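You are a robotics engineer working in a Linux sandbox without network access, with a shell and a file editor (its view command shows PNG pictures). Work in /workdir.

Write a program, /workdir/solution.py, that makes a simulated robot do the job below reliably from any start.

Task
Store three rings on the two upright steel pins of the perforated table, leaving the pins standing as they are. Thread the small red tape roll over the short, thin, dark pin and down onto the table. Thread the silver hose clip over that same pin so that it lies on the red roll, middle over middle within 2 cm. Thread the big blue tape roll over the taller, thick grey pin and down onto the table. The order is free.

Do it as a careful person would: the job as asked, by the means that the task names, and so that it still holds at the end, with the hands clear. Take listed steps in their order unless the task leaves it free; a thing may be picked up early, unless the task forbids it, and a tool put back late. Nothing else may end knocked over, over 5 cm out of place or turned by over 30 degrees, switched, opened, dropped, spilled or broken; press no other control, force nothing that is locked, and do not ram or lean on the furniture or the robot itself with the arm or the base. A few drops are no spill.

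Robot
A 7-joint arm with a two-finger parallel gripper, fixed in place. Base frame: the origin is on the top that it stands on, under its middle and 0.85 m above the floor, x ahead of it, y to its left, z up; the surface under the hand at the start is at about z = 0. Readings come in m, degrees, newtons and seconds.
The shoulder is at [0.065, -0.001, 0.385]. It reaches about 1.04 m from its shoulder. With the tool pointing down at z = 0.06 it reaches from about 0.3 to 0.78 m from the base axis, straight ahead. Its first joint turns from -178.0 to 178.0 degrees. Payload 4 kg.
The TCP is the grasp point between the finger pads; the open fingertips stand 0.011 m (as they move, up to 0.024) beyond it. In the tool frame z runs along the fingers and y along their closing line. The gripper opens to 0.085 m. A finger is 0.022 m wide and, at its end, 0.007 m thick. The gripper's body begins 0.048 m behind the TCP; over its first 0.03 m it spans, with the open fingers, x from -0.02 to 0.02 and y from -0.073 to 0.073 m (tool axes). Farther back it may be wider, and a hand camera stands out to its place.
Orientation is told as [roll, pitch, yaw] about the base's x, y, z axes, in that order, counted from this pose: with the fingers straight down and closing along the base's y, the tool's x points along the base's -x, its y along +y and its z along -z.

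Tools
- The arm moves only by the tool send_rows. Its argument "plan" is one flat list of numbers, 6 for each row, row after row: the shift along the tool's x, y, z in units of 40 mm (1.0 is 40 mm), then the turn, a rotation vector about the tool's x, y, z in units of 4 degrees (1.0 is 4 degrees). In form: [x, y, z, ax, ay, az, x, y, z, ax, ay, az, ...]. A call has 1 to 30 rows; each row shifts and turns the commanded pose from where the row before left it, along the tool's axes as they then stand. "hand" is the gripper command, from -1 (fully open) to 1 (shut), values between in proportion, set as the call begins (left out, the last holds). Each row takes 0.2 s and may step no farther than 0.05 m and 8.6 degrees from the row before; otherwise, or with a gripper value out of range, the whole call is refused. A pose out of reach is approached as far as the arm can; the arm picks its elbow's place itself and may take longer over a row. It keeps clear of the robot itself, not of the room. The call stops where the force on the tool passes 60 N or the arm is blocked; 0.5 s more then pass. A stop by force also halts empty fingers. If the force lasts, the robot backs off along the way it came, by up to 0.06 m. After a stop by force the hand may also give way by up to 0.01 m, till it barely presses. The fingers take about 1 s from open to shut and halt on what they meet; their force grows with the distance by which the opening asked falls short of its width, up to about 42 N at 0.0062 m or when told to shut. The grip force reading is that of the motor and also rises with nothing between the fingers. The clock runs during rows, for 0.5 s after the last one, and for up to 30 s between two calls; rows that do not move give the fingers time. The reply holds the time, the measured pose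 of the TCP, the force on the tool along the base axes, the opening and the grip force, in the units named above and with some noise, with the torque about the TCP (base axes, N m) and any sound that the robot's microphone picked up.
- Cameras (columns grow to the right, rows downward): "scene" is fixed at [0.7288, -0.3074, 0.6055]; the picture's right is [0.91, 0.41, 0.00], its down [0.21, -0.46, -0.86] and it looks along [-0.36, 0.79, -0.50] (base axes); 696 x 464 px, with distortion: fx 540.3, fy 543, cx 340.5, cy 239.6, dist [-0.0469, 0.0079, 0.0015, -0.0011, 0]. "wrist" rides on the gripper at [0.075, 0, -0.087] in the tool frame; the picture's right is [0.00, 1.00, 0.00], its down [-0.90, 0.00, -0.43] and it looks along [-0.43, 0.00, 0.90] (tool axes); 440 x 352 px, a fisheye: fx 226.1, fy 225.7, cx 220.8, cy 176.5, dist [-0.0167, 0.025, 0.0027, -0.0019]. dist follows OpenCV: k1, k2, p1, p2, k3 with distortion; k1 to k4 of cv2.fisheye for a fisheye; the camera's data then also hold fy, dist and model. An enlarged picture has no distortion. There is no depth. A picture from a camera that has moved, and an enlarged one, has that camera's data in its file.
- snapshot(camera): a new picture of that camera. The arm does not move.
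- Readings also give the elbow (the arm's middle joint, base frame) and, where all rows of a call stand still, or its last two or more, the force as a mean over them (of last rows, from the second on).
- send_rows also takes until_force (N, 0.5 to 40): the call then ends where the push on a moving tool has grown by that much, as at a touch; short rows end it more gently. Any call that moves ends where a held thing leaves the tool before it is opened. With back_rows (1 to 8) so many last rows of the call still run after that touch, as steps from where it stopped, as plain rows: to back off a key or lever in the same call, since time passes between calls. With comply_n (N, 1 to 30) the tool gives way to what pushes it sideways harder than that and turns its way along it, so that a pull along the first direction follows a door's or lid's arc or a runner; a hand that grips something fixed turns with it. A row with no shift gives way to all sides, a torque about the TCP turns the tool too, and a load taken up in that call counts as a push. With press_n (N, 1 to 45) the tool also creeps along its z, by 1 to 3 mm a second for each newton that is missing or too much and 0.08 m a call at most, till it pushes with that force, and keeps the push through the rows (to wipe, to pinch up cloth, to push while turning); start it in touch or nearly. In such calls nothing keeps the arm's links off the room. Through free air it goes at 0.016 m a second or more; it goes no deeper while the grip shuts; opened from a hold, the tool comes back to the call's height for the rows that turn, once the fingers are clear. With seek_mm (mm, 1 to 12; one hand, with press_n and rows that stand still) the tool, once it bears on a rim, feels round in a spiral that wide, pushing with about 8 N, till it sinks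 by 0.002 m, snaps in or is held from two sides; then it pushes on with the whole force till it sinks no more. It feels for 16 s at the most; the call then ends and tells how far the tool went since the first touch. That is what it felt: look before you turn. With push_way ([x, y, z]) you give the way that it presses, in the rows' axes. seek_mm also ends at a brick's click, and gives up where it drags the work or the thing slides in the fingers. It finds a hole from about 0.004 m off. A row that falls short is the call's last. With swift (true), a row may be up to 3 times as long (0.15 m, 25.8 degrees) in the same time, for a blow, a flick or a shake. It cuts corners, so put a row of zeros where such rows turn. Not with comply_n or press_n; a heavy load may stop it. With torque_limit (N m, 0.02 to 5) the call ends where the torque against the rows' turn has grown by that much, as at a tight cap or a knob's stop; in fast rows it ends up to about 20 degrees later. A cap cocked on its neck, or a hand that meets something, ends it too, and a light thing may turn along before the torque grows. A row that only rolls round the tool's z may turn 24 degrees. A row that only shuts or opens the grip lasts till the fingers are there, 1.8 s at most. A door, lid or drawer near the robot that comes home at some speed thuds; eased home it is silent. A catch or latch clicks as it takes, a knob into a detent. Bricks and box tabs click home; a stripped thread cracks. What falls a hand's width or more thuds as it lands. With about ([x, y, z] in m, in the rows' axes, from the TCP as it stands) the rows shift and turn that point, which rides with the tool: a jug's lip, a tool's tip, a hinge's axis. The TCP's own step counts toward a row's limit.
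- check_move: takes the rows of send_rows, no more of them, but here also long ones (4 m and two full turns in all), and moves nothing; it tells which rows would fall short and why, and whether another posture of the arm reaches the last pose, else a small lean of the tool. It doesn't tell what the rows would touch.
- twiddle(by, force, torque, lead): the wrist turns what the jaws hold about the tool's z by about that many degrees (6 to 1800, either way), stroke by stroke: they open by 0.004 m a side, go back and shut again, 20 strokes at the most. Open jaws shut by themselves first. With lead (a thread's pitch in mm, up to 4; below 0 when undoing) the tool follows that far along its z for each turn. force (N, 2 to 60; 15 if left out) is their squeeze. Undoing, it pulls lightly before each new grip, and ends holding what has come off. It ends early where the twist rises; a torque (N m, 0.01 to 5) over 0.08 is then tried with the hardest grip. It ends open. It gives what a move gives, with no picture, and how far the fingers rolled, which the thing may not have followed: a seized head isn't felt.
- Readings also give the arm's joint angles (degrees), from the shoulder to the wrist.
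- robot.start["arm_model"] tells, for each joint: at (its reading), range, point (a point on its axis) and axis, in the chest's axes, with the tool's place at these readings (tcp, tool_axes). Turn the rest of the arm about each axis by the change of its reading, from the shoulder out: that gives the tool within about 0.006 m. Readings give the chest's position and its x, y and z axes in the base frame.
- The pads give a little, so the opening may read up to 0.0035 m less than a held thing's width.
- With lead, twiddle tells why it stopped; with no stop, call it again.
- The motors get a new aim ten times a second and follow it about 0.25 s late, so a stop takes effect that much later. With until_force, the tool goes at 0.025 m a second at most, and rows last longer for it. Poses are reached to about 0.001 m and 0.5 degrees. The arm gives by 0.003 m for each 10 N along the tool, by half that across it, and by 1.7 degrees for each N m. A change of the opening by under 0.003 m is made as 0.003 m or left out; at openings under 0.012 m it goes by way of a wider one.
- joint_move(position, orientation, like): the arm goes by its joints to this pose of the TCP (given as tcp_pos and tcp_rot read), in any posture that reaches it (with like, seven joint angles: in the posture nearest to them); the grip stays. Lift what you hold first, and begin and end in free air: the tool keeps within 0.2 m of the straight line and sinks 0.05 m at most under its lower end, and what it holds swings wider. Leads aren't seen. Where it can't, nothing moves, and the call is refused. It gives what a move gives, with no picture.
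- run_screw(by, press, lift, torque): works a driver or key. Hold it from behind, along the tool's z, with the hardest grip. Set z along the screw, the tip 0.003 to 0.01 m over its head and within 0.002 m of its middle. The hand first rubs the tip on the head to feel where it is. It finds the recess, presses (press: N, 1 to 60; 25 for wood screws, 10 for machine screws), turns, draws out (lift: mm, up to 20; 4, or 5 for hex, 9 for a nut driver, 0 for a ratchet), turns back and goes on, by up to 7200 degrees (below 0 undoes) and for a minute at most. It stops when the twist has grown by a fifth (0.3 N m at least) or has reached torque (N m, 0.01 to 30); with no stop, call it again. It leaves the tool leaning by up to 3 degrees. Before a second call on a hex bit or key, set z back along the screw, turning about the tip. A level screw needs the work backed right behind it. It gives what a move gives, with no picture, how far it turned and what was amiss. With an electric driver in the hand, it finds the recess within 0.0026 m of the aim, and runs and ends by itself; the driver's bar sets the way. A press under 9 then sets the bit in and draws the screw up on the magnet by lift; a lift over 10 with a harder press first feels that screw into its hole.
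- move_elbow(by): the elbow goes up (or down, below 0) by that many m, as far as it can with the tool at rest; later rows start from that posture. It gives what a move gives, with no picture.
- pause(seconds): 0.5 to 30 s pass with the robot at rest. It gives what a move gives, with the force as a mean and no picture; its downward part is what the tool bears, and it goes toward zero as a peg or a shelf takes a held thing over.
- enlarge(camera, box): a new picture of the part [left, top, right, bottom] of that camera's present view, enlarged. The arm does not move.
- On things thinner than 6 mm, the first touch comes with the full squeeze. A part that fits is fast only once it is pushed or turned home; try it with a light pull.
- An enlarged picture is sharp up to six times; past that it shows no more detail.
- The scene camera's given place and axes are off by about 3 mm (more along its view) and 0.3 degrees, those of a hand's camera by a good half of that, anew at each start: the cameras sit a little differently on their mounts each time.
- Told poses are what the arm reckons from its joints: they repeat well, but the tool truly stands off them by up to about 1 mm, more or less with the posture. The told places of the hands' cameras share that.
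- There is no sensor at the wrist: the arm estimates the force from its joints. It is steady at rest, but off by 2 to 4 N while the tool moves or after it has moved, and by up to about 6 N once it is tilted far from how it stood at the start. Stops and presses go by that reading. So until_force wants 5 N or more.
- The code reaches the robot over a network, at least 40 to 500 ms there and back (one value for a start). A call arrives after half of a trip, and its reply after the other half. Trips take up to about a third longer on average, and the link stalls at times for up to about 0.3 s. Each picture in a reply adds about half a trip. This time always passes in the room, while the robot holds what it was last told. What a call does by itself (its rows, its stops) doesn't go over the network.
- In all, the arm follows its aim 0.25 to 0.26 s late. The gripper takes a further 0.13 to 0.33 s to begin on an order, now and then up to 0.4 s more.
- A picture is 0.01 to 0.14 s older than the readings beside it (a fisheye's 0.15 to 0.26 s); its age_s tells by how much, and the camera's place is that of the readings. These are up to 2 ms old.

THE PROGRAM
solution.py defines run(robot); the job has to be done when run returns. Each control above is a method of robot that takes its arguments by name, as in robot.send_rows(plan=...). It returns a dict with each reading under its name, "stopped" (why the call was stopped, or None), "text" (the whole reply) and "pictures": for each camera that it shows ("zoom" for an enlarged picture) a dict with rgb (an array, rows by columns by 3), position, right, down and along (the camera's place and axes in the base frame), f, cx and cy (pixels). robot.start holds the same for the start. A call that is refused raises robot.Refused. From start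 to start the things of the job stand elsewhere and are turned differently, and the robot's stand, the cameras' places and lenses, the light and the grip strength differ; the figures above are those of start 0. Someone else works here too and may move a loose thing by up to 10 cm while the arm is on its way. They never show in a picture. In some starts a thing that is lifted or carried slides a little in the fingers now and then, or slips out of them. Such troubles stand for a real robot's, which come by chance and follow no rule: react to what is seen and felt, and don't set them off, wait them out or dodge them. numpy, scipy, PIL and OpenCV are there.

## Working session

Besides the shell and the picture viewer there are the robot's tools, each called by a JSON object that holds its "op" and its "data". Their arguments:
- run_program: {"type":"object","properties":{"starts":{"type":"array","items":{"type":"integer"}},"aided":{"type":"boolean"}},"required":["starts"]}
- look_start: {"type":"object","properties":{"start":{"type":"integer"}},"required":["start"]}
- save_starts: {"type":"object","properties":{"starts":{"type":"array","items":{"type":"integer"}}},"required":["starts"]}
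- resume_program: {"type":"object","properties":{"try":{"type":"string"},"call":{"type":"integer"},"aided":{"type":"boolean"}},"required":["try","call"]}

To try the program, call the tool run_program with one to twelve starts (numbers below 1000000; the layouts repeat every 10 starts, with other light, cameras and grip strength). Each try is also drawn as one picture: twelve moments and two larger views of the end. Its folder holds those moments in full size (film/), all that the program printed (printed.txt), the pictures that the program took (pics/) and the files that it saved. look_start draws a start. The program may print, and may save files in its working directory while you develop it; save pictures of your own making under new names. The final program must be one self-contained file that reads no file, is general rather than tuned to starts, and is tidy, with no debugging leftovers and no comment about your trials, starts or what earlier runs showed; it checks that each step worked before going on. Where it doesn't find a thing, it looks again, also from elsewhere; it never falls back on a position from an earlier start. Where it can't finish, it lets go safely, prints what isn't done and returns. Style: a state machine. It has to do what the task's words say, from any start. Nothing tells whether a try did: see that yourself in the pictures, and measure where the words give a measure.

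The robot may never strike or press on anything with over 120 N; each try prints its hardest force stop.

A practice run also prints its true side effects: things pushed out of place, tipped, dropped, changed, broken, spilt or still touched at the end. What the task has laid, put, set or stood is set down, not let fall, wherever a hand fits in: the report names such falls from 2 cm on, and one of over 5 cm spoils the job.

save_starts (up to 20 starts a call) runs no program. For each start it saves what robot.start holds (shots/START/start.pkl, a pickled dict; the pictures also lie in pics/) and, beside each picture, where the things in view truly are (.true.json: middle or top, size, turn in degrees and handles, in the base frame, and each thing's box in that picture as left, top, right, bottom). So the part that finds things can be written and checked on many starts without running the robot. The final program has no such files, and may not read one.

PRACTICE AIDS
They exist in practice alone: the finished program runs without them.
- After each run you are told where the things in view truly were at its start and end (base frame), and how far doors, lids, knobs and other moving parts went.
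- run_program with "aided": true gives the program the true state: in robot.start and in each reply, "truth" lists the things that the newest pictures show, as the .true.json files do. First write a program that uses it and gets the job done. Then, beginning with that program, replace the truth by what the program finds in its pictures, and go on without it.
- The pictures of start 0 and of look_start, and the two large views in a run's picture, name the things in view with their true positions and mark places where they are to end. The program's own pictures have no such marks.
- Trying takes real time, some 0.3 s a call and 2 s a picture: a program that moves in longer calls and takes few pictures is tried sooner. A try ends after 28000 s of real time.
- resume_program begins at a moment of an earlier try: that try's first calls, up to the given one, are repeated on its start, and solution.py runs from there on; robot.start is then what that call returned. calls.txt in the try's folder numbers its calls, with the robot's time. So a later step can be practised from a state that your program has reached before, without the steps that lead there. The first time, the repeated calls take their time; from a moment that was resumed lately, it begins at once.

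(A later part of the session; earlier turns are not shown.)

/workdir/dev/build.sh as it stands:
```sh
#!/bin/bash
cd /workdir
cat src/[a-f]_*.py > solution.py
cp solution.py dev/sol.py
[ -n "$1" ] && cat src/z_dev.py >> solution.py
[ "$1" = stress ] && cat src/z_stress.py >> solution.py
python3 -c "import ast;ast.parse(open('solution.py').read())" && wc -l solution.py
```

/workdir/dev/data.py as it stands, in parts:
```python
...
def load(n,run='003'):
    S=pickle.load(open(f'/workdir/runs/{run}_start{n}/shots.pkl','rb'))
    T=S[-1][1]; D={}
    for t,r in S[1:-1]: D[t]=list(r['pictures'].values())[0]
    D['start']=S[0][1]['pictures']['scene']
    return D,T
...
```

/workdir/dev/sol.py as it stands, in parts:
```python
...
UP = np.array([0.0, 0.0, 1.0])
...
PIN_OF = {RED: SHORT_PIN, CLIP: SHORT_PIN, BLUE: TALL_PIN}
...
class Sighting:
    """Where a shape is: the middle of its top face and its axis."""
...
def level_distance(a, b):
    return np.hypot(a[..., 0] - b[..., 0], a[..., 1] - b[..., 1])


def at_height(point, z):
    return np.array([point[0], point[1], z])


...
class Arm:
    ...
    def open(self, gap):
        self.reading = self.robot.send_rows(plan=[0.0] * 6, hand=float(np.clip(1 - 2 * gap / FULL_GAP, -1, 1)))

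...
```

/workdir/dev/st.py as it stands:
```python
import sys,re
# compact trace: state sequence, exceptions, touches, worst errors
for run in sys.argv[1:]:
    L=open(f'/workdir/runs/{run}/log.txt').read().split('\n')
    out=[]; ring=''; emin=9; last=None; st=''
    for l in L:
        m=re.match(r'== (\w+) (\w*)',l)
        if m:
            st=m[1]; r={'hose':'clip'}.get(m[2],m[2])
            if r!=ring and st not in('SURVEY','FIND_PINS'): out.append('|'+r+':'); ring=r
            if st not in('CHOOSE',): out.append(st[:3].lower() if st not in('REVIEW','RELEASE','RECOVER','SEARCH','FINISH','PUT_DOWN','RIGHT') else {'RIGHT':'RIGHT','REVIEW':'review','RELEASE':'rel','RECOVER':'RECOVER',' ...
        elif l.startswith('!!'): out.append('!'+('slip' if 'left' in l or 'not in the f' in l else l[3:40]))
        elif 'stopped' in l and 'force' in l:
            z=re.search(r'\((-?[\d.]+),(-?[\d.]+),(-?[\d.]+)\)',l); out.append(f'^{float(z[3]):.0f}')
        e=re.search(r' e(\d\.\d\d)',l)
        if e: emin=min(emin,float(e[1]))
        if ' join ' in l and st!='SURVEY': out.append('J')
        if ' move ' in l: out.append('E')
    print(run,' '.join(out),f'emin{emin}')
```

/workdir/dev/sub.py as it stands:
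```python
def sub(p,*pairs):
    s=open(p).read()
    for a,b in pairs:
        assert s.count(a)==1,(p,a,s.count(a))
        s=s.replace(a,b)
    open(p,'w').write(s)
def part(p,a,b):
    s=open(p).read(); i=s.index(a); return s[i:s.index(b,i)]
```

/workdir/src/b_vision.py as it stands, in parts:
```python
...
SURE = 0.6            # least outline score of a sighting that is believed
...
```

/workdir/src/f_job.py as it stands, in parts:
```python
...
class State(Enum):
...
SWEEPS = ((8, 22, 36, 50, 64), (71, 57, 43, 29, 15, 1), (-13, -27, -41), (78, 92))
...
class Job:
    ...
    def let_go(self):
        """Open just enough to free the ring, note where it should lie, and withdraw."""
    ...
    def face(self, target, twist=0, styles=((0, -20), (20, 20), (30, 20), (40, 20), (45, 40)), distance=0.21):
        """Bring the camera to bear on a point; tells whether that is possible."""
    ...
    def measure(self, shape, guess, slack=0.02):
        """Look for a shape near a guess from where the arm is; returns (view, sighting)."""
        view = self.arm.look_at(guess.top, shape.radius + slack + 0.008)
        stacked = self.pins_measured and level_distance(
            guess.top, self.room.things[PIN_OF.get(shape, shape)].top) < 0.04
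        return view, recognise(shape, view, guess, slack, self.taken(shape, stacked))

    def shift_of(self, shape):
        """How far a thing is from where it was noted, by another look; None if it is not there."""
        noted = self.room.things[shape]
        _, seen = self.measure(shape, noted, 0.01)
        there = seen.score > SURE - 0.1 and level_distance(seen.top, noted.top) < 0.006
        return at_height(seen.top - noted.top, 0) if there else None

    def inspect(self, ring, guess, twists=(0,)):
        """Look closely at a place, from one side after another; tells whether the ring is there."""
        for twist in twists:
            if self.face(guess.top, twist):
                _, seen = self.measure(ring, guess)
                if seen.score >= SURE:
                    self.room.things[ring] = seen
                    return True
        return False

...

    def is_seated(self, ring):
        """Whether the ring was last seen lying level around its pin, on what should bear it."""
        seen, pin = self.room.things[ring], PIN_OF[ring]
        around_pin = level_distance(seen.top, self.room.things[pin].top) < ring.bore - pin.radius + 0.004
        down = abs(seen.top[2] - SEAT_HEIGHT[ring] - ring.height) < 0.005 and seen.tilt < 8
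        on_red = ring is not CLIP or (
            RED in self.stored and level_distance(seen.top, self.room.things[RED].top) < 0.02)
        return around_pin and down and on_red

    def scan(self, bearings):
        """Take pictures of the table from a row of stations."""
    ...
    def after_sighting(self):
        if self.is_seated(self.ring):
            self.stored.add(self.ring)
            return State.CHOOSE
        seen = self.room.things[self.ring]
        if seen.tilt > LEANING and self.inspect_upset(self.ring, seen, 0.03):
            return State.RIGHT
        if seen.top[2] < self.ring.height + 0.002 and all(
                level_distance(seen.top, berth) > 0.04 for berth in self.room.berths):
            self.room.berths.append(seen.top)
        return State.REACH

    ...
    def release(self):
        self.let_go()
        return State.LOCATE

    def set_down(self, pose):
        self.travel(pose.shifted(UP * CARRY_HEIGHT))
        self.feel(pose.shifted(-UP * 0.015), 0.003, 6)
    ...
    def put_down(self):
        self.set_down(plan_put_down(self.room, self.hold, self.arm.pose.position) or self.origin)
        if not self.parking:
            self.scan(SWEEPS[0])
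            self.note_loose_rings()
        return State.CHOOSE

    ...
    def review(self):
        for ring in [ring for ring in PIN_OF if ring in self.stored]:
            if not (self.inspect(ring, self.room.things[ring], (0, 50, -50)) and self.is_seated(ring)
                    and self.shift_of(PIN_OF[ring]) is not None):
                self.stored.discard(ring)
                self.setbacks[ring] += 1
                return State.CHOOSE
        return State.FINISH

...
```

{"op": "run_program", "data": {"starts": [60,61,62,63,64,65,66,67,68,69,70,71], "aided": true}}

```text
start 60: the program ran to its end; ended at 271 s after 145 calls; force stops 0; side effects: none; picture: runs/017_start60/film.png
truly, at the start (base frame, m): insulating tape middle [0.542, 0.24, 0.01], turned -17.0 degrees; short stop pin middle [0.5, 0.4, 0.005], turned 90.0 degrees; hose clip middle [0.616, 0.572, 0.006], turned -178.0 degrees; masking tape middle [0.635, 0.465, 0.013], turned -79.0 degrees; long stop pin middle [0.35, 0.55, 0.023], turned 90.0 degrees; touch sensor switch middle [0.196, 0.614, 0.072], slid to 0.0 (shut 0.0, open 0.012); grey metal block middle [0.315, 0.166, 0.144], turned 90.0 degrees; laser cladding head middle [0.214, 0.617, 0.042], turned -59.0 degrees; worn copper nozzle middle [0.091, 0.543, 0.04], turned -59.0 degrees; fibre dust cap middle [0.309, 0.676, 0.04], turned -59.0 degrees; flange nut middle [0.05, 0.25, 0.052], turned 90.0 degrees; steel base plate middle [0.284, 0.169, 0.01], turned 90.0 degrees; strap clamp middle [0.041, 0.248, 0.014], turned 102.0 degrees
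truly, at the end (base frame, m): insulating tape middle [0.501, 0.401, 0.01], turned -2.0 degrees; short stop pin middle [0.5, 0.4, 0.005], turned 90.0 degrees; hose clip middle [0.499, 0.405, 0.025], turned -168.0 degrees; masking tape middle [0.362, 0.543, 0.013], turned -51.0 degrees; long stop pin middle [0.35, 0.55, 0.023], turned 90.0 degrees; fibre dust cap middle [0.309, 0.676, 0.04], turned -59.0 degrees; touch sensor switch middle [0.196, 0.614, 0.072], slid to 0.0 (shut 0.0, open 0.012); laser cladding head middle [0.214, 0.617, 0.042], turned -59.0 degrees; worn copper nozzle middle [0.091, 0.543, 0.04], turned -59.0 degrees; grey metal block middle [0.315, 0.166, 0.144], turned 90.0 degrees; steel base plate middle [0.284, 0.169, 0.01], turned 90.0 degrees; flange nut middle [0.05, 0.25, 0.052], turned 90.0 degrees
truly, parts that move: touch sensor switch slides from 0 (shut) to 12 (open) mm: 0 at the start, 0 to 0 on the way, 0 at the end
All three rings are stored on their pins.

start 61: the program ran to its end; ended at 300 s after 144 calls; force stops 0; side effects: none; picture: runs/017_start61/film.png
truly, at the start (base frame, m): insulating tape middle [0.594, 0.356, 0.01], turned -49.0 degrees; short stop pin middle [0.5, 0.4, 0.005], turned 90.0 degrees; hose clip middle [0.48, 0.566, 0.006], turned 169.0 degrees; masking tape middle [0.609, 0.61, 0.013], turned 144.0 degrees; long stop pin middle [0.35, 0.55, 0.023], turned 90.0 degrees; grey metal block middle [0.315, 0.166, 0.144], turned 90.0 degrees; touch sensor switch middle [0.196, 0.614, 0.072], slid to 0.0 (shut 0.0, open 0.012); laser cladding head middle [0.214, 0.617, 0.042], turned -59.0 degrees; fibre dust cap middle [0.309, 0.676, 0.04], turned -59.0 degrees;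 worn copper nozzle middle [0.091, 0.543, 0.04], turned -59.0 degrees; steel base plate middle [0.284, 0.169, 0.01], turned 90.0 degrees; flange nut middle [0.05, 0.25, 0.052], turned 90.0 degrees
truly, at the end (base frame, m): insulating tape middle [0.501, 0.401, 0.01], turned -41.0 degrees; short stop pin middle [0.5, 0.4, 0.005], turned 90.0 degrees; hose clip middle [0.502, 0.405, 0.025], turned 158.0 degrees; masking tape middle [0.343, 0.538, 0.013], turned 161.0 degrees; long stop pin middle [0.35, 0.55, 0.023], turned 90.0 degrees; touch sensor switch middle [0.196, 0.614, 0.072], slid to 0.0 (shut 0.0, open 0.012); fibre dust cap middle [0.309, 0.676, 0.04], turned -59.0 degrees; laser cladding head middle [0.214, 0.617, 0.042], turned -59.0 degrees; worn copper nozzle middle [0.091, 0.543, 0.04], turned -59.0 degrees; grey metal block middle [0.315, 0.166, 0.144], turned 90.0 degrees; steel base plate middle [0.284, 0.169, 0.01], turned 90.0 degrees; flange nut middle [0.05, 0.25, 0.052], turned 90.0 degrees
truly, parts that move: touch sensor switch slides from 0 (shut) to 12 (open) mm: 0 at the start, 0 to 0 on the way, 0 at the end
All three rings are stored on their pins.

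start 62: the program ran to its end; ended at 265 s after 142 calls; force stops 0; side effects: none; picture: runs/017_start62/film.png
truly, at the start (base frame, m): insulating tape middle [0.588, 0.427, 0.01], turned -147.0 degrees; short stop pin middle [0.5, 0.4, 0.005], turned 90.0 degrees; hose clip middle [0.442, 0.601, 0.006], turned 180.0 degrees; masking tape middle [0.672, 0.287, 0.013], turned -15.0 degrees; long stop pin middle [0.35, 0.55, 0.023], turned 90.0 degrees; grey metal block middle [0.315, 0.166, 0.144], turned 90.0 degrees; steel base plate middle [0.284, 0.169, 0.01], turned 90.0 degrees; touch sensor switch middle [0.196, 0.614, 0.072], slid to 0.0 (shut 0.0, open 0.012); laser cladding head middle [0.214, 0.617, 0.042], turned -59.0 degrees; fibre dust cap middle [0.309, 0.676, 0.04], turned -59.0 degrees
truly, at the end (base frame, m): insulating tape middle [0.501, 0.4, 0.01], turned -144.0 degrees; short stop pin middle [0.5, 0.4, 0.005], turned 90.0 degrees; hose clip middle [0.502, 0.405, 0.025], turned 165.0 degrees; masking tape middle [0.361, 0.544, 0.013], turned 24.0 degrees; long stop pin middle [0.35, 0.55, 0.023], turned 90.0 degrees; fibre dust cap middle [0.309, 0.676, 0.04], turned -59.0 degrees; touch sensor switch middle [0.196, 0.614, 0.072], slid to 0.0 (shut 0.0, open 0.012); laser cladding head middle [0.214, 0.617, 0.042], turned -59.0 degrees; worn copper nozzle middle [0.091, 0.543, 0.04], turned -59.0 degrees; grey metal block middle [0.315, 0.166, 0.144], turned 90.0 degrees; steel base plate middle [0.284, 0.169, 0.01], turned 90.0 degrees; flange nut middle [0.05, 0.25, 0.052], turned 90.0 degrees
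truly, parts that move: touch sensor switch slides from 0 (shut) to 12 (open) mm: 0 at the start, 0 to 0 on the way, 0 at the end
All three rings are stored on their pins.

start 63: the program ran to its end; ended at 274 s after 150 calls; force stops 0; side effects: none; picture: runs/017_start63/film.png
truly, at the start (base frame, m): insulating tape middle [0.57, 0.09, 0.01], turned 174.0 degrees; short stop pin middle [0.5, 0.4, 0.005], turned 90.0 degrees; hose clip middle [0.556, 0.641, 0.006], turned 148.0 degrees; masking tape middle [0.64, 0.466, 0.013], turned -158.0 degrees; long stop pin middle [0.35, 0.55, 0.023], turned 90.0 degrees; grey metal block middle [0.315, 0.166, 0.144], turned 90.0 degrees; steel base plate middle [0.284, 0.169, 0.01], turned 90.0 degrees; nozzle tray middle [0.59, -0.16, 0.007], turned 92.0 degrees; new copper nozzle middle [0.591, -0.205, 0.033], turned 90.0 degrees
truly, at the end (base frame, m): insulating tape middle [0.5, 0.4, 0.01], turned -154.0 degrees; short stop pin middle [0.5, 0.4, 0.005], turned 90.0 degrees; hose clip middle [0.501, 0.406, 0.025], turned 178.0 degrees; masking tape middle [0.36, 0.544, 0.013], turned -130.0 degrees; long stop pin middle [0.35, 0.55, 0.023], turned 90.0 degrees; fibre dust cap middle [0.309, 0.676, 0.04], turned -59.0 degrees; touch sensor switch middle [0.196, 0.614, 0.072], slid to 0.0 (shut 0.0, open 0.012); laser cladding head middle [0.214, 0.617, 0.042], turned -59.0 degrees; worn copper nozzle middle [0.091, 0.543, 0.04], turned -59.0 degrees; grey metal block middle [0.315, 0.166, 0.144], turned 90.0 degrees; steel base plate middle [0.284, 0.169, 0.01], turned 90.0 degrees; flange nut middle [0.05, 0.25, 0.052], turned 90.0 degrees
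truly, parts that move: touch sensor switch slides from 0 (shut) to 12 (open) mm: 0 at the start, 0 to 0 on the way, 0 at the end
All three rings are stored on their pins.

start 64: the program ran to its end; ended at 413 s after 192 calls; force stops 0; side effects: none; picture: runs/017_start64/film.png
truly, at the start (base frame, m): insulating tape middle [0.558, 0.159, 0.01], turned 93.0 degrees; short stop pin middle [0.5, 0.4, 0.005], turned 90.0 degrees; hose clip middle [0.539, 0.663, 0.006], turned -37.0 degrees; masking tape middle [0.664, 0.422, 0.013], turned -48.0 degrees; long stop pin middle [0.35, 0.55, 0.023], turned 90.0 degrees; worn copper nozzle middle [0.091, 0.543, 0.04], turned -59.0 degrees; touch sensor switch middle [0.196, 0.614, 0.072], slid to 0.0 (shut 0.0, open 0.012); laser cladding head middle [0.214, 0.617, 0.042], turned -59.0 degrees; flange nut middle [0.05, 0.25, 0.052], turned 90.0 degrees; grey metal block middle [0.316, 0.166, 0.144], turned 90.0 degrees; strap clamp middle [0.041, 0.248, 0.014], turned 102.0 degrees
truly, at the end (base frame, m): insulating tape middle [0.5, 0.402, 0.01], turned 118.0 degrees; short stop pin middle [0.5, 0.4, 0.005], turned 90.0 degrees; hose clip middle [0.498, 0.394, 0.025], turned -15.0 degrees; masking tape middle [0.361, 0.543, 0.013], turned -16.0 degrees; long stop pin middle [0.35, 0.55, 0.023], turned 90.0 degrees; fibre dust cap middle [0.309, 0.676, 0.04], turned -59.0 degrees; touch sensor switch middle [0.196, 0.614, 0.072], slid to 0.0 (shut 0.0, open 0.012); laser cladding head middle [0.214, 0.617, 0.042], turned -59.0 degrees; worn copper nozzle middle [0.091, 0.543, 0.04], turned -59.0 degrees; grey metal block middle [0.316, 0.166, 0.144], turned 90.0 degrees;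 steel base plate middle [0.284, 0.169, 0.01], turned 90.0 degrees; flange nut middle [0.05, 0.25, 0.052], turned 90.0 degrees
truly, parts that move: touch sensor switch slides from 0 (shut) to 12 (open) mm: 0 at the start, 0 to 0 on the way, 0 at the end
Step GRIP was cut short: the ring is not in the fingers
Step CARRY was cut short: stopped in row 6: the held thing left the tool; the commanded pose is now the measured one
All three rings are stored on their pins.

start 65: the program ran to its end; ended at 255 s after 142 calls; force stops 0; side effects: none; picture: runs/017_start65/film.png
truly, at the start (base frame, m): insulating tape middle [0.514, 0.178, 0.01], turned 163.0 degrees; short stop pin middle [0.5, 0.4, 0.005], turned 90.0 degrees; hose clip middle [0.561, 0.659, 0.006], turned 92.0 degrees; masking tape middle [0.616, 0.445, 0.013], turned 142.0 degrees; long stop pin middle [0.35, 0.55, 0.023], turned 90.0 degrees; grey metal block middle [0.315, 0.166, 0.144], turned 90.0 degrees; steel base plate middle [0.284, 0.169, 0.01], turned 90.0 degrees; flange nut middle [0.05, 0.25, 0.052], turned 90.0 degrees; touch sensor switch middle [0.196, 0.614, 0.072], slid to 0.0 (shut 0.0, open 0.012)
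truly, at the end (base frame, m): insulating tape middle [0.5, 0.4, 0.01], turned -177.0 degrees; short stop pin middle [0.5, 0.4, 0.005], turned 90.0 degrees; hose clip middle [0.505, 0.399, 0.025], turned 64.0 degrees; masking tape middle [0.361, 0.544, 0.013], turned 166.0 degrees; long stop pin middle [0.35, 0.55, 0.023], turned 90.0 degrees; fibre dust cap middle [0.309, 0.676, 0.04], turned -59.0 degrees; touch sensor switch middle [0.196, 0.614, 0.072], slid to 0.0 (shut 0.0, open 0.012); laser cladding head middle [0.214, 0.617, 0.042], turned -59.0 degrees; worn copper nozzle middle [0.091, 0.543, 0.04], turned -59.0 degrees; grey metal block middle [0.315, 0.166, 0.144], turned 90.0 degrees; steel base plate middle [0.284, 0.169, 0.01], turned 90.0 degrees
truly, parts that move: touch sensor switch slides from 0 (shut) to 12 (open) mm: 0 at the start, 0 to 0 on the way, 0 at the end
All three rings are stored on their pins.

start 66: the program ran to its end; ended at 264 s after 141 calls; force stops 0; side effects: none; picture: runs/017_start66/film.png
truly, at the start (base frame, m): insulating tape middle [0.564, 0.199, 0.01], turned 109.0 degrees; short stop pin middle [0.5, 0.4, 0.005], turned 90.0 degrees; hose clip middle [0.572, 0.413, 0.006], turned -175.0 degrees; masking tape middle [0.513, 0.572, 0.013], turned -103.0 degrees; long stop pin middle [0.35, 0.55, 0.023], turned 90.0 degrees; grey metal block middle [0.315, 0.166, 0.144], turned 90.0 degrees; steel base plate middle [0.284, 0.169, 0.01], turned 90.0 degrees
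truly, at the end (base frame, m): insulating tape middle [0.501, 0.4, 0.01], turned 130.0 degrees; short stop pin middle [0.5, 0.4, 0.005], turned 90.0 degrees; hose clip middle [0.501, 0.405, 0.025], turned -164.0 degrees; masking tape middle [0.362, 0.545, 0.013], turned -91.0 degrees; long stop pin middle [0.35, 0.55, 0.023], turned 90.0 degrees; fibre dust cap middle [0.309, 0.676, 0.04], turned -59.0 degrees; touch sensor switch middle [0.196, 0.614, 0.072], slid to 0.0 (shut 0.0, open 0.012); laser cladding head middle [0.214, 0.617, 0.042], turned -59.0 degrees; worn copper nozzle middle [0.091, 0.543, 0.04], turned -59.0 degrees; grey metal block middle [0.315, 0.166, 0.144], turned 90.0 degrees; steel base plate middle [0.284, 0.169, 0.01], turned 90.0 degrees; flange nut middle [0.05, 0.25, 0.052], turned 90.0 degrees
truly, parts that move: touch sensor switch slides from 0 (shut) to 12 (open) mm: 0 at the start, 0 to 0 on the way, 0 at the end
All three rings are stored on their pins.

start 67: the program ran to its end; ended at 288 s after 141 calls; force stops 0; side effects: none; picture: runs/017_start67/film.png
truly, at the start (base frame, m): insulating tape middle [0.627, 0.114, 0.01], turned 112.0 degrees; short stop pin middle [0.5, 0.4, 0.005], turned 90.0 degrees; hose clip middle [0.489, 0.608, 0.006], turned -45.0 degrees; masking tape middle [0.638, 0.427, 0.013], turned -160.0 degrees; long stop pin middle [0.35, 0.55, 0.023], turned 90.0 degrees; grey metal block middle [0.316, 0.166, 0.144], turned 90.0 degrees; steel base plate middle [0.284, 0.169, 0.01], turned 90.0 degrees
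truly, at the end (base frame, m): insulating tape middle [0.501, 0.401, 0.01], turned 144.0 degrees; short stop pin middle [0.5, 0.4, 0.005], turned 90.0 degrees; hose clip middle [0.497, 0.4, 0.025], turned -98.0 degrees; masking tape middle [0.361, 0.543, 0.013], turned -134.0 degrees; long stop pin middle [0.35, 0.55, 0.023], turned 90.0 degrees; fibre dust cap middle [0.309, 0.676, 0.04], turned -59.0 degrees; touch sensor switch middle [0.196, 0.614, 0.072], slid to 0.0 (shut 0.0, open 0.012); laser cladding head middle [0.214, 0.617, 0.042], turned -59.0 degrees; worn copper nozzle middle [0.091, 0.543, 0.04], turned -59.0 degrees; grey metal block middle [0.316, 0.166, 0.144], turned 90.0 degrees; steel base plate middle [0.284, 0.169, 0.01], turned 90.0 degrees; flange nut middle [0.05, 0.25, 0.052], turned 90.0 degrees
truly, parts that move: touch sensor switch slides from 0 (shut) to 12 (open) mm: 0 at the start, 0 to 0 on the way, 0 at the end
All three rings are stored on their pins.

start 68: the program ran to its end; ended at 253 s after 138 calls; force stops 0; side effects: none; picture: runs/017_start68/film.png
truly, at the start (base frame, m): insulating tape middle [0.56, 0.091, 0.01], turned -87.0 degrees; short stop pin middle [0.5, 0.4, 0.005], turned 90.0 degrees; hose clip middle [0.502, 0.46, 0.006], turned 131.0 degrees; masking tape middle [0.655, 0.478, 0.013], turned -170.0 degrees; long stop pin middle [0.35, 0.55, 0.023], turned 90.0 degrees; grey metal block middle [0.315, 0.166, 0.144], turned 90.0 degrees; steel base plate middle [0.284, 0.169, 0.01], turned 90.0 degrees
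truly, at the end (base frame, m): insulating tape middle [0.501, 0.401, 0.01], turned -55.0 degrees; short stop pin middle [0.5, 0.4, 0.005], turned 90.0 degrees; hose clip middle [0.503, 0.404, 0.025], turned 128.0 degrees; masking tape middle [0.36, 0.542, 0.013], turned -143.0 degrees; long stop pin middle [0.35, 0.55, 0.023], turned 90.0 degrees; fibre dust cap middle [0.309, 0.676, 0.04], turned -59.0 degrees; touch sensor switch middle [0.196, 0.614, 0.072], slid to 0.0 (shut 0.0, open 0.012); laser cladding head middle [0.214, 0.617, 0.042], turned -59.0 degrees; worn copper nozzle middle [0.091, 0.543, 0.04], turned -59.0 degrees; grey metal block middle [0.315, 0.166, 0.144], turned 90.0 degrees; steel base plate middle [0.284, 0.169, 0.01], turned 90.0 degrees; flange nut middle [0.05, 0.25, 0.052], turned 90.0 degrees
truly, parts that move: touch sensor switch slides from 0 (shut) to 12 (open) mm: 0 at the start, 0 to 0 on the way, 0 at the end
All three rings are stored on their pins.

start 69: the program ran to its end; ended at 279 s after 152 calls; force stops 0; side effects: none; picture: runs/017_start69/film.png
truly, at the start (base frame, m): insulating tape middle [0.565, 0.215, 0.01], turned -173.0 degrees; short stop pin middle [0.5, 0.4, 0.005], turned 90.0 degrees; hose clip middle [0.439, 0.663, 0.006], turned -60.0 degrees; masking tape middle [0.611, 0.471, 0.013], turned -49.0 degrees; long stop pin middle [0.35, 0.55, 0.023], turned 90.0 degrees; worn copper nozzle middle [0.091, 0.543, 0.04], turned -59.0 degrees; touch sensor switch middle [0.196, 0.614, 0.072], slid to 0.0 (shut 0.0, open 0.012); flange nut middle [0.05, 0.25, 0.052], turned 90.0 degrees; grey metal block middle [0.315, 0.166, 0.144], turned 90.0 degrees; laser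 cladding head middle [0.214, 0.617, 0.042], turned -59.0 degrees; strap clamp middle [0.041, 0.248, 0.014], turned 102.0 degrees; steel base plate middle [0.284, 0.169, 0.01], turned 90.0 degrees; fibre dust cap middle [0.309, 0.676, 0.04], turned -59.0 degrees
truly, at the end (base frame, m): insulating tape middle [0.5, 0.401, 0.01], turned -154.0 degrees; short stop pin middle [0.5, 0.4, 0.005], turned 90.0 degrees; hose clip middle [0.497, 0.402, 0.025], turned -116.0 degrees; masking tape middle [0.362, 0.543, 0.013], turned -34.0 degrees; long stop pin middle [0.35, 0.55, 0.023], turned 90.0 degrees; fibre dust cap middle [0.309, 0.676, 0.04], turned -59.0 degrees; touch sensor switch middle [0.196, 0.614, 0.072], slid to 0.0 (shut 0.0, open 0.012); laser cladding head middle [0.214, 0.617, 0.042], turned -59.0 degrees; worn copper nozzle middle [0.091, 0.543, 0.04], turned -59.0 degrees; grey metal block middle [0.315, 0.166, 0.144], turned 90.0 degrees; steel base plate middle [0.284, 0.169, 0.01], turned 90.0 degrees; flange nut middle [0.05, 0.25, 0.052], turned 90.0 degrees
truly, parts that move: touch sensor switch slides from 0 (shut) to 12 (open) mm: 0 at the start, 0 to 0 on the way, 0 at the end
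All three rings are stored on their pins.

start 70: the program ran to its end; ended at 282 s after 143 calls; force stops 0; side effects: none; picture: runs/017_start70/film.png
truly, at the start (base frame, m): insulating tape middle [0.542, 0.24, 0.01], turned -17.0 degrees; short stop pin middle [0.5, 0.4, 0.005], turned 90.0 degrees; hose clip middle [0.616, 0.572, 0.006], turned -178.0 degrees; masking tape middle [0.635, 0.465, 0.013], turned -79.0 degrees; long stop pin middle [0.35, 0.55, 0.023], turned 90.0 degrees; grey metal block middle [0.315, 0.166, 0.144], turned 90.0 degrees; steel base plate middle [0.284, 0.169, 0.01], turned 90.0 degrees
truly, at the end (base frame, m): insulating tape middle [0.501, 0.401, 0.01], turned -2.0 degrees; short stop pin middle [0.5, 0.4, 0.005], turned 90.0 degrees; hose clip middle [0.5, 0.404, 0.025], turned -171.0 degrees; masking tape middle [0.36, 0.541, 0.013], turned -53.0 degrees; long stop pin middle [0.35, 0.55, 0.023], turned 90.0 degrees; fibre dust cap middle [0.309, 0.676, 0.04], turned -59.0 degrees; touch sensor switch middle [0.196, 0.614, 0.072], slid to 0.0 (shut 0.0, open 0.012); laser cladding head middle [0.214, 0.617, 0.042], turned -59.0 degrees; worn copper nozzle middle [0.091, 0.543, 0.04], turned -59.0 degrees; grey metal block middle [0.315, 0.166, 0.144], turned 90.0 degrees; steel base plate middle [0.284, 0.169, 0.01], turned 90.0 degrees; flange nut middle [0.05, 0.25, 0.052], turned 90.0 degrees
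truly, parts that move: touch sensor switch slides from 0 (shut) to 12 (open) mm: 0 at the start, 0 to 0 on the way, 0 at the end
All three rings are stored on their pins.

start 71: the program ran to its end; ended at 308 s after 160 calls; force stops 0; side effects: none; picture: runs/017_start71/film.png
truly, at the start (base frame, m): insulating tape middle [0.594, 0.356, 0.01], turned -49.0 degrees; short stop pin middle [0.5, 0.4, 0.005], turned 90.0 degrees; hose clip middle [0.48, 0.566, 0.006], turned 169.0 degrees; masking tape middle [0.609, 0.61, 0.013], turned 144.0 degrees; long stop pin middle [0.35, 0.55, 0.023], turned 90.0 degrees; touch sensor switch middle [0.196, 0.614, 0.072], slid to 0.0 (shut 0.0, open 0.012); laser cladding head middle [0.214, 0.617, 0.042], turned -59.0 degrees; worn copper nozzle middle [0.091, 0.543, 0.04], turned -59.0 degrees; grey metal block middle [0.315, 0.166, 0.144], turned 90.0 degrees; fibre dust cap middle [0.309, 0.676, 0.04], turned -59.0 degrees; flange nut middle [0.05, 0.25, 0.052], turned 90.0 degrees; steel base plate middle [0.284, 0.169, 0.01], turned 90.0 degrees; strap clamp middle [0.041, 0.248, 0.014], turned 102.0 degrees
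truly, at the end (base frame, m): insulating tape middle [0.499, 0.402, 0.01], turned -41.0 degrees; short stop pin middle [0.5, 0.4, 0.005], turned 90.0 degrees; hose clip middle [0.501, 0.405, 0.025], turned 166.0 degrees; masking tape middle [0.344, 0.539, 0.013], turned 161.0 degrees; long stop pin middle [0.35, 0.55, 0.023], turned 90.0 degrees; fibre dust cap middle [0.309, 0.676, 0.04], turned -59.0 degrees; touch sensor switch middle [0.196, 0.614, 0.072], slid to 0.0 (shut 0.0, open 0.012); laser cladding head middle [0.214, 0.617, 0.042], turned -59.0 degrees; worn copper nozzle middle [0.091, 0.543, 0.04], turned -59.0 degrees; grey metal block middle [0.315, 0.166, 0.144], turned 90.0 degrees; steel base plate middle [0.284, 0.169, 0.01], turned 90.0 degrees; flange nut middle [0.05, 0.25, 0.052], turned 90.0 degrees
truly, parts that move: touch sensor switch slides from 0 (shut) to 12 (open) mm: 0 at the start, 0 to 0 on the way, 0 at the end
All three rings are stored on their pins.
```

```bash
cd /workdir && python3 dev/st.py 017_start{60..71} | sed -e 's/ E / /g;s/ E / /g;s/ E / /g;s/ !slip RECOVER/ !slip/g;s/loc rea gri car/p/g;s/017_start//;s/sur fin//' | cut -c1-260; python3 - <<'E'
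import pickle,glob
for r in sorted(glob.glob('runs/01[456]_*')):
    try: D=pickle.load(open(r+'/dev.pkl','rb'))
    except Exception as e: continue
    seen=[]
    for f in D['fits']:
        t=f[3].get('short stop pin')
        if t and (not seen or seen[-1]!=(t['centre'][:2],t['tilt'])): seen.append((t['centre'][:2],t['tilt']))
    if any(s[1]>2 for s in seen): print(r,seen[:8])
E
```

```text
60  |red: p thr sea ^22 rel loc |clip: p thr sea ^46 rel loc |blue: p thr sea ^32 rel loc review end emin0.43
61  |red: p thr sea ^23 rel loc |clip: p thr sea ^44 rel loc |blue: p thr sea ^32 rel loc J J review end emin0.45
62  |red: p thr sea ^23 rel loc |clip: p thr sea ^44 rel loc |blue: p thr sea ^31 rel loc review end emin0.43
63  |red: loc rea p thr sea ^22 rel loc |clip: p thr sea ^46 rel loc |blue: p thr sea ^35 rel loc review end emin0.46
64  |red: p thr sea ^22 rel loc |clip: loc rea loc SEARCH rea gri car thr sea ^48 rel loc |blue: loc rea gri ^54 !slip p !slip p thr sea ^32 rel loc J review end emin0.45
65  |red: p thr sea ^22 rel loc |clip: p thr sea ^47 rel loc |blue: p thr sea ^33 rel loc review end emin0.41
66  |red: p thr sea ^22 rel loc |clip: p thr sea ^44 rel loc |blue: p thr sea ^34 rel loc review end emin0.37
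67  |red: p thr sea ^22 rel loc |clip: p thr sea ^45 rel loc |blue: p thr sea ^32 rel loc review end emin0.38
68  |red: p thr sea ^22 rel loc |clip: p thr sea ^45 rel loc |blue: p thr sea ^35 rel loc review end emin0.37
69  |red: p thr sea ^22 rel loc |clip: p thr sea ^47 rel loc |blue: loc rea p thr sea ^32 rel loc review end emin0.39
70  |red: p thr sea ^22 rel loc |clip: p thr sea ^45 rel loc |blue: p thr sea ^32 rel loc review end emin0.43
71  |red: p thr sea ^23 rel loc |clip: loc rea loc SEARCH rea gri car thr sea ^44 rel loc |blue: p thr sea ^36 rel loc J J review end emin0.44
runs/014_start42 [([0.5, 0.4], 0), ([0.499, 0.399], 0), ([0.498, 0.399], 7), ([0.499, 0.4], 0)]
runs/016_start57 [([0.5, 0.4], 0), ([0.5, 0.396], 8)]
```

```bash
cd /workdir && python3 - <<'E'
import sys; sys.path.insert(0,'dev')
from sub import *
p='src/f_job.py'
sub(p,(part(p,'    def shift_of','    def inspect('),'''    def shift_of(self, shape, limit=0.006):
        """How far a thing is from where it was noted, by another look; None if it is gone."""
        noted = self.room.things[shape]
        _, seen = self.measure(shape, noted, limit + 0.004)
        there = seen.score > SURE - 0.1 and level_distance(seen.top, noted.top) < limit
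        return at_height(seen.top - noted.top, 0) if there else None

    def pin_stands(self, pin):
        """Look at a pin again and note any change: it sits loosely, so a knock may tilt it."""
        shift = self.shift_of(pin, 0.015)
        if shift is not None and np.linalg.norm(shift) > 0.002:
            self.room.things[pin] = Sighting(self.room.things[pin].top + shift, UP)
        return shift is not None

    def revisit_pin(self, pin):
        if self.face(self.room.things[pin].top):
            self.pin_stands(pin)

'''),
('''        if self.is_seated(self.ring):
            self.stored.add(self.ring)
            return State.CHOOSE
        seen = self.room.things[self.ring]
''','''        seen, pin = self.room.things[self.ring], PIN_OF[self.ring]
        if self.is_near_pin(self.ring.bore):
            self.pin_stands(pin)
        if self.is_seated(self.ring):
            self.stored.add(self.ring)
            return State.CHOOSE
'''),
('''    def is_seated(self, ring):''','''    def is_near_pin(self, distance):
        """Whether the ring in work was last noted within a distance of its pin's axis."""
        things = self.room.things
        return level_distance(things[self.ring].top, things[PIN_OF[self.ring]].top) < distance

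    def is_seated(self, ring):'''),
('''        if not self.parking:
            self.scan(SWEEPS[0])
''','''        if not self.parking:
            self.revisit_pin(PIN_OF[self.ring])
            self.scan(SWEEPS[0])
'''),
('''            self.let_go()
            return State.LOCATE
        if self.hold:''','''            self.let_go()
            if self.is_near_pin(self.ring.radius + 0.03):
                self.revisit_pin(PIN_OF[self.ring])
            return State.LOCATE
        if self.hold:'''),
('''(0, 50, -50)) and self.is_seated(ring)
                    and self.shift_of(PIN_OF[ring]) is not None):''','''(0, 50, -50))
                    and self.pin_stands(PIN_OF[ring]) and self.is_seated(ring)):'''))
E
dev/build.sh dev; awk 'length>100{n++} END{print n}' src/[a-f]_*.py; which black ruff pylint flake8; python3 -c "import black" 
```

```text
1538 solution.py
47which: no black in (/usr/local/sbin:/usr/local/bin:/usr/sbin:/usr/bin:/sbin:/bin)
which: no ruff in (/usr/local/sbin:/usr/local/bin:/usr/sbin:/usr/bin:/sbin:/bin)
which: no pylint in (/usr/local/sbin:/usr/local/bin:/usr/sbin:/usr/bin:/sbin:/bin)
which: no flake8 in (/usr/local/sbin:/usr/local/bin:/usr/sbin:/usr/bin:/sbin:/bin)
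Traceback (most recent call last):
  File "<string>", line 1, in <module>
    import black
ModuleNotFoundError: No module named 'black'
```

```bash
cd /workdir && awk 'length>100{print FILENAME":"FNR":"$0}' src/[a-f]_*.py | sed 's/^src\/\(.\)_[a-z]*.py/\1/'
```

```text
b:136:    return (edge[..., 0] * (dv * dv - du * du) - edge[..., 1] * 2 * du * dv) / (du * du + dv * dv + 1e-9)
b:160:    """The same for a ring seen from the side, where its wall shows its colour or streaks of light."""
b:162:    upper, lower = (view.project((tops - share * ring.height * axes)[:, None] + ring.radius * outward)
b:247:    fits = [fit(ring, views, guess, 0.003 * np.eye(3), 0.15 * around(guess.axis, 4)[:2], 1000, side_support)
b:259:        loose = fit(ring, [view], guess, [0.007 * x, 0.002 * y, 0.007 * z], [0.35 * pivot, 0.06 * y], 10000)
c:37:        grey, seen = (cv2.remap(image, pixels, None, cv2.INTER_LINEAR) for image in (grey, past_fingers))
c:44:        shift = ((view.position - other.position) / (other.position[2] - z) + span * (1 - scale)) / pitch
c:45:        warped = cv2.warpAffine(textures[other], np.array([[scale, 0, shift[1]], [0, scale, shift[0]]]),
c:52:        nearest = sorted(views, key=lambda other: np.linalg.norm(other.position - view.position))[1:5]
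d:61:        centres = self.top - (self.ring.height - size) * self.axis + (reach - size) * around(self.axis, 36)
d:66:        """The widest margin that the pin can have in the bore, and its offset from the middle there.
d:80:        """The tool pose that holds the ring level around a pin's axis, with its foot at a height."""
d:121:            own = (level_distance(grid, sighting.top) < shape.radius + 0.025) & (heights < shape.height + 0.025)
d:131:                yield seen.top + UP * shape.radius * np.sin(np.radians(seen.tilt)), shape.radius, shape.bore
d:147:            least = min(least, (np.where(outside > 0, outside, np.maximum(beside, above)) - radii).min())
d:163:        links = np.vstack([np.linspace(pose.to_base(UP * -0.2), wrist, 5), np.linspace(wrist, elbow, 6)])
d:180:        failures = sum(np.exp(-np.sum((pose.axes - failed.axes) ** 2) / 0.4) for failed in self.failed_poses
d:225:    costs = threading_costs(room, hold) + turning_costs(pose.heading - room.bearing(hold.sighting(pose).top))
d:276:            (0, 180), range(-40, 41, 10), (0, -15, 15, -30, 30), (-0.007, 0, 0.007), (0.004, 0.008)):
d:288:        options.append((cost, (Hold(ring, in_tool + (ring.height + sag) * axis, axis, width), pose)))
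d:302:            space = min(level_distance(top, seen.top) - shape.radius - hold.ring.radius - 0.045 * (shape in PINS)
d:329:        poses = [pose for a, b in zip(corners, corners[1:]) for pose in a.towards(b, np.linspace(0, 1, 14))]
d:330:        if all(room.wrist_and_elbow(pose)[2] > 0.004 and room.robot_clearance(pose, spheres, ignore) > 0.008
d:333:                shadows = [pose.to_base(hold.spheres[:, :3]) * (1, 1, 0) + UP * 0.008 for pose in poses]
e:71:        return self._follow(self.pose.towards(goal, np.linspace(0, 1, rows + 1)[1:]), until_force=force)
e:77:        rotations = Rotation.from_rotvec((joints - model["at"])[:, None] * model["axis"], degrees=True)
e:83:        """Turn the joints to the given angles, in legs short enough to keep the tool near its way."""
e:88:            self.reading = self.robot.joint_move(position=pose.position.tolist(), orientation=angles.tolist(),
e:100:        self.reading = self.robot.send_rows(plan=[0.0] * 6, hand=float(np.clip(1 - 2 * gap / FULL_GAP, -1, 1)))
f:68:        return Pose(at_height(self.room.shoulder, z) + radius * direction(bearing), attitude(bearing, lean))
f:113:        return "left the tool" in (self.arm.reading["stopped"] or "") or not least < self.arm.gap < most
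f:132:        self.room.things[ring] = Sighting(at_height(top, ring.height + on_pin * SEAT_HEIGHT[ring]), UP)
f:146:        for (lean, slant), change, farther in product(styles, (0, 25, -25, 50, -50), (0, 0.05, 0.12, 0.2)):
f:152:                options.append((self.room.cost(pose, hand, floor=0.05) + abs(change) / 15 + 30 * farther, pose))
f:155:    def face(self, target, twist=0, styles=((0, -20), (20, 20), (30, 20), (40, 20), (45, 40)), distance=0.21):
f:215:        views = [self.arm.look_at(near, ring.radius + reach) for twist in (0, 60, -60) if self.face(near, twist)]
f:229:                    if seen.score < SURE or (looks and level_distance(seen.top, looks[0][2].top) > 0.009):
f:241:        seen = recognise_held(self.ring, self.arm.look_at(guess.top, self.ring.radius + 0.016), guess)
f:258:        around_pin = level_distance(seen.top, self.room.things[pin].top) < ring.bore - pin.radius + 0.004
f:282:                for guess in candidates(ring, self.search_views, MAP_LOW, MAP_HIGH, self.taken(ring), 1):
f:303:            for guess in candidates(shape, self.search_views, MAP_LOW, MAP_HIGH, self.taken(shape), 1):
f:305:        self.room.berths = [self.room.things[ring].top for ring in (RED, BLUE) if ring in self.room.things]
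f:353:        if last is not None and self.face(at_height(last.top, 0), 0, ((20, 0), (30, 15), (45, 35)), 0.36):
f:355:            guesses = candidates(ring, [view], last.top - 0.25, last.top + 0.25, self.taken(ring), 2)
f:356:            if any(self.inspect(ring, guess) for guess in guesses) or self.inspect(ring, last, (50, -50)):
f:368:            if self.picks[ring] and ring.tint and any(self.inspect_upset(ring, guess, 0.03) for guess in guesses):
f:398:                        and level_distance(room.things[other].top, pin_top) < ring.radius + other.radius + 0.04):
```

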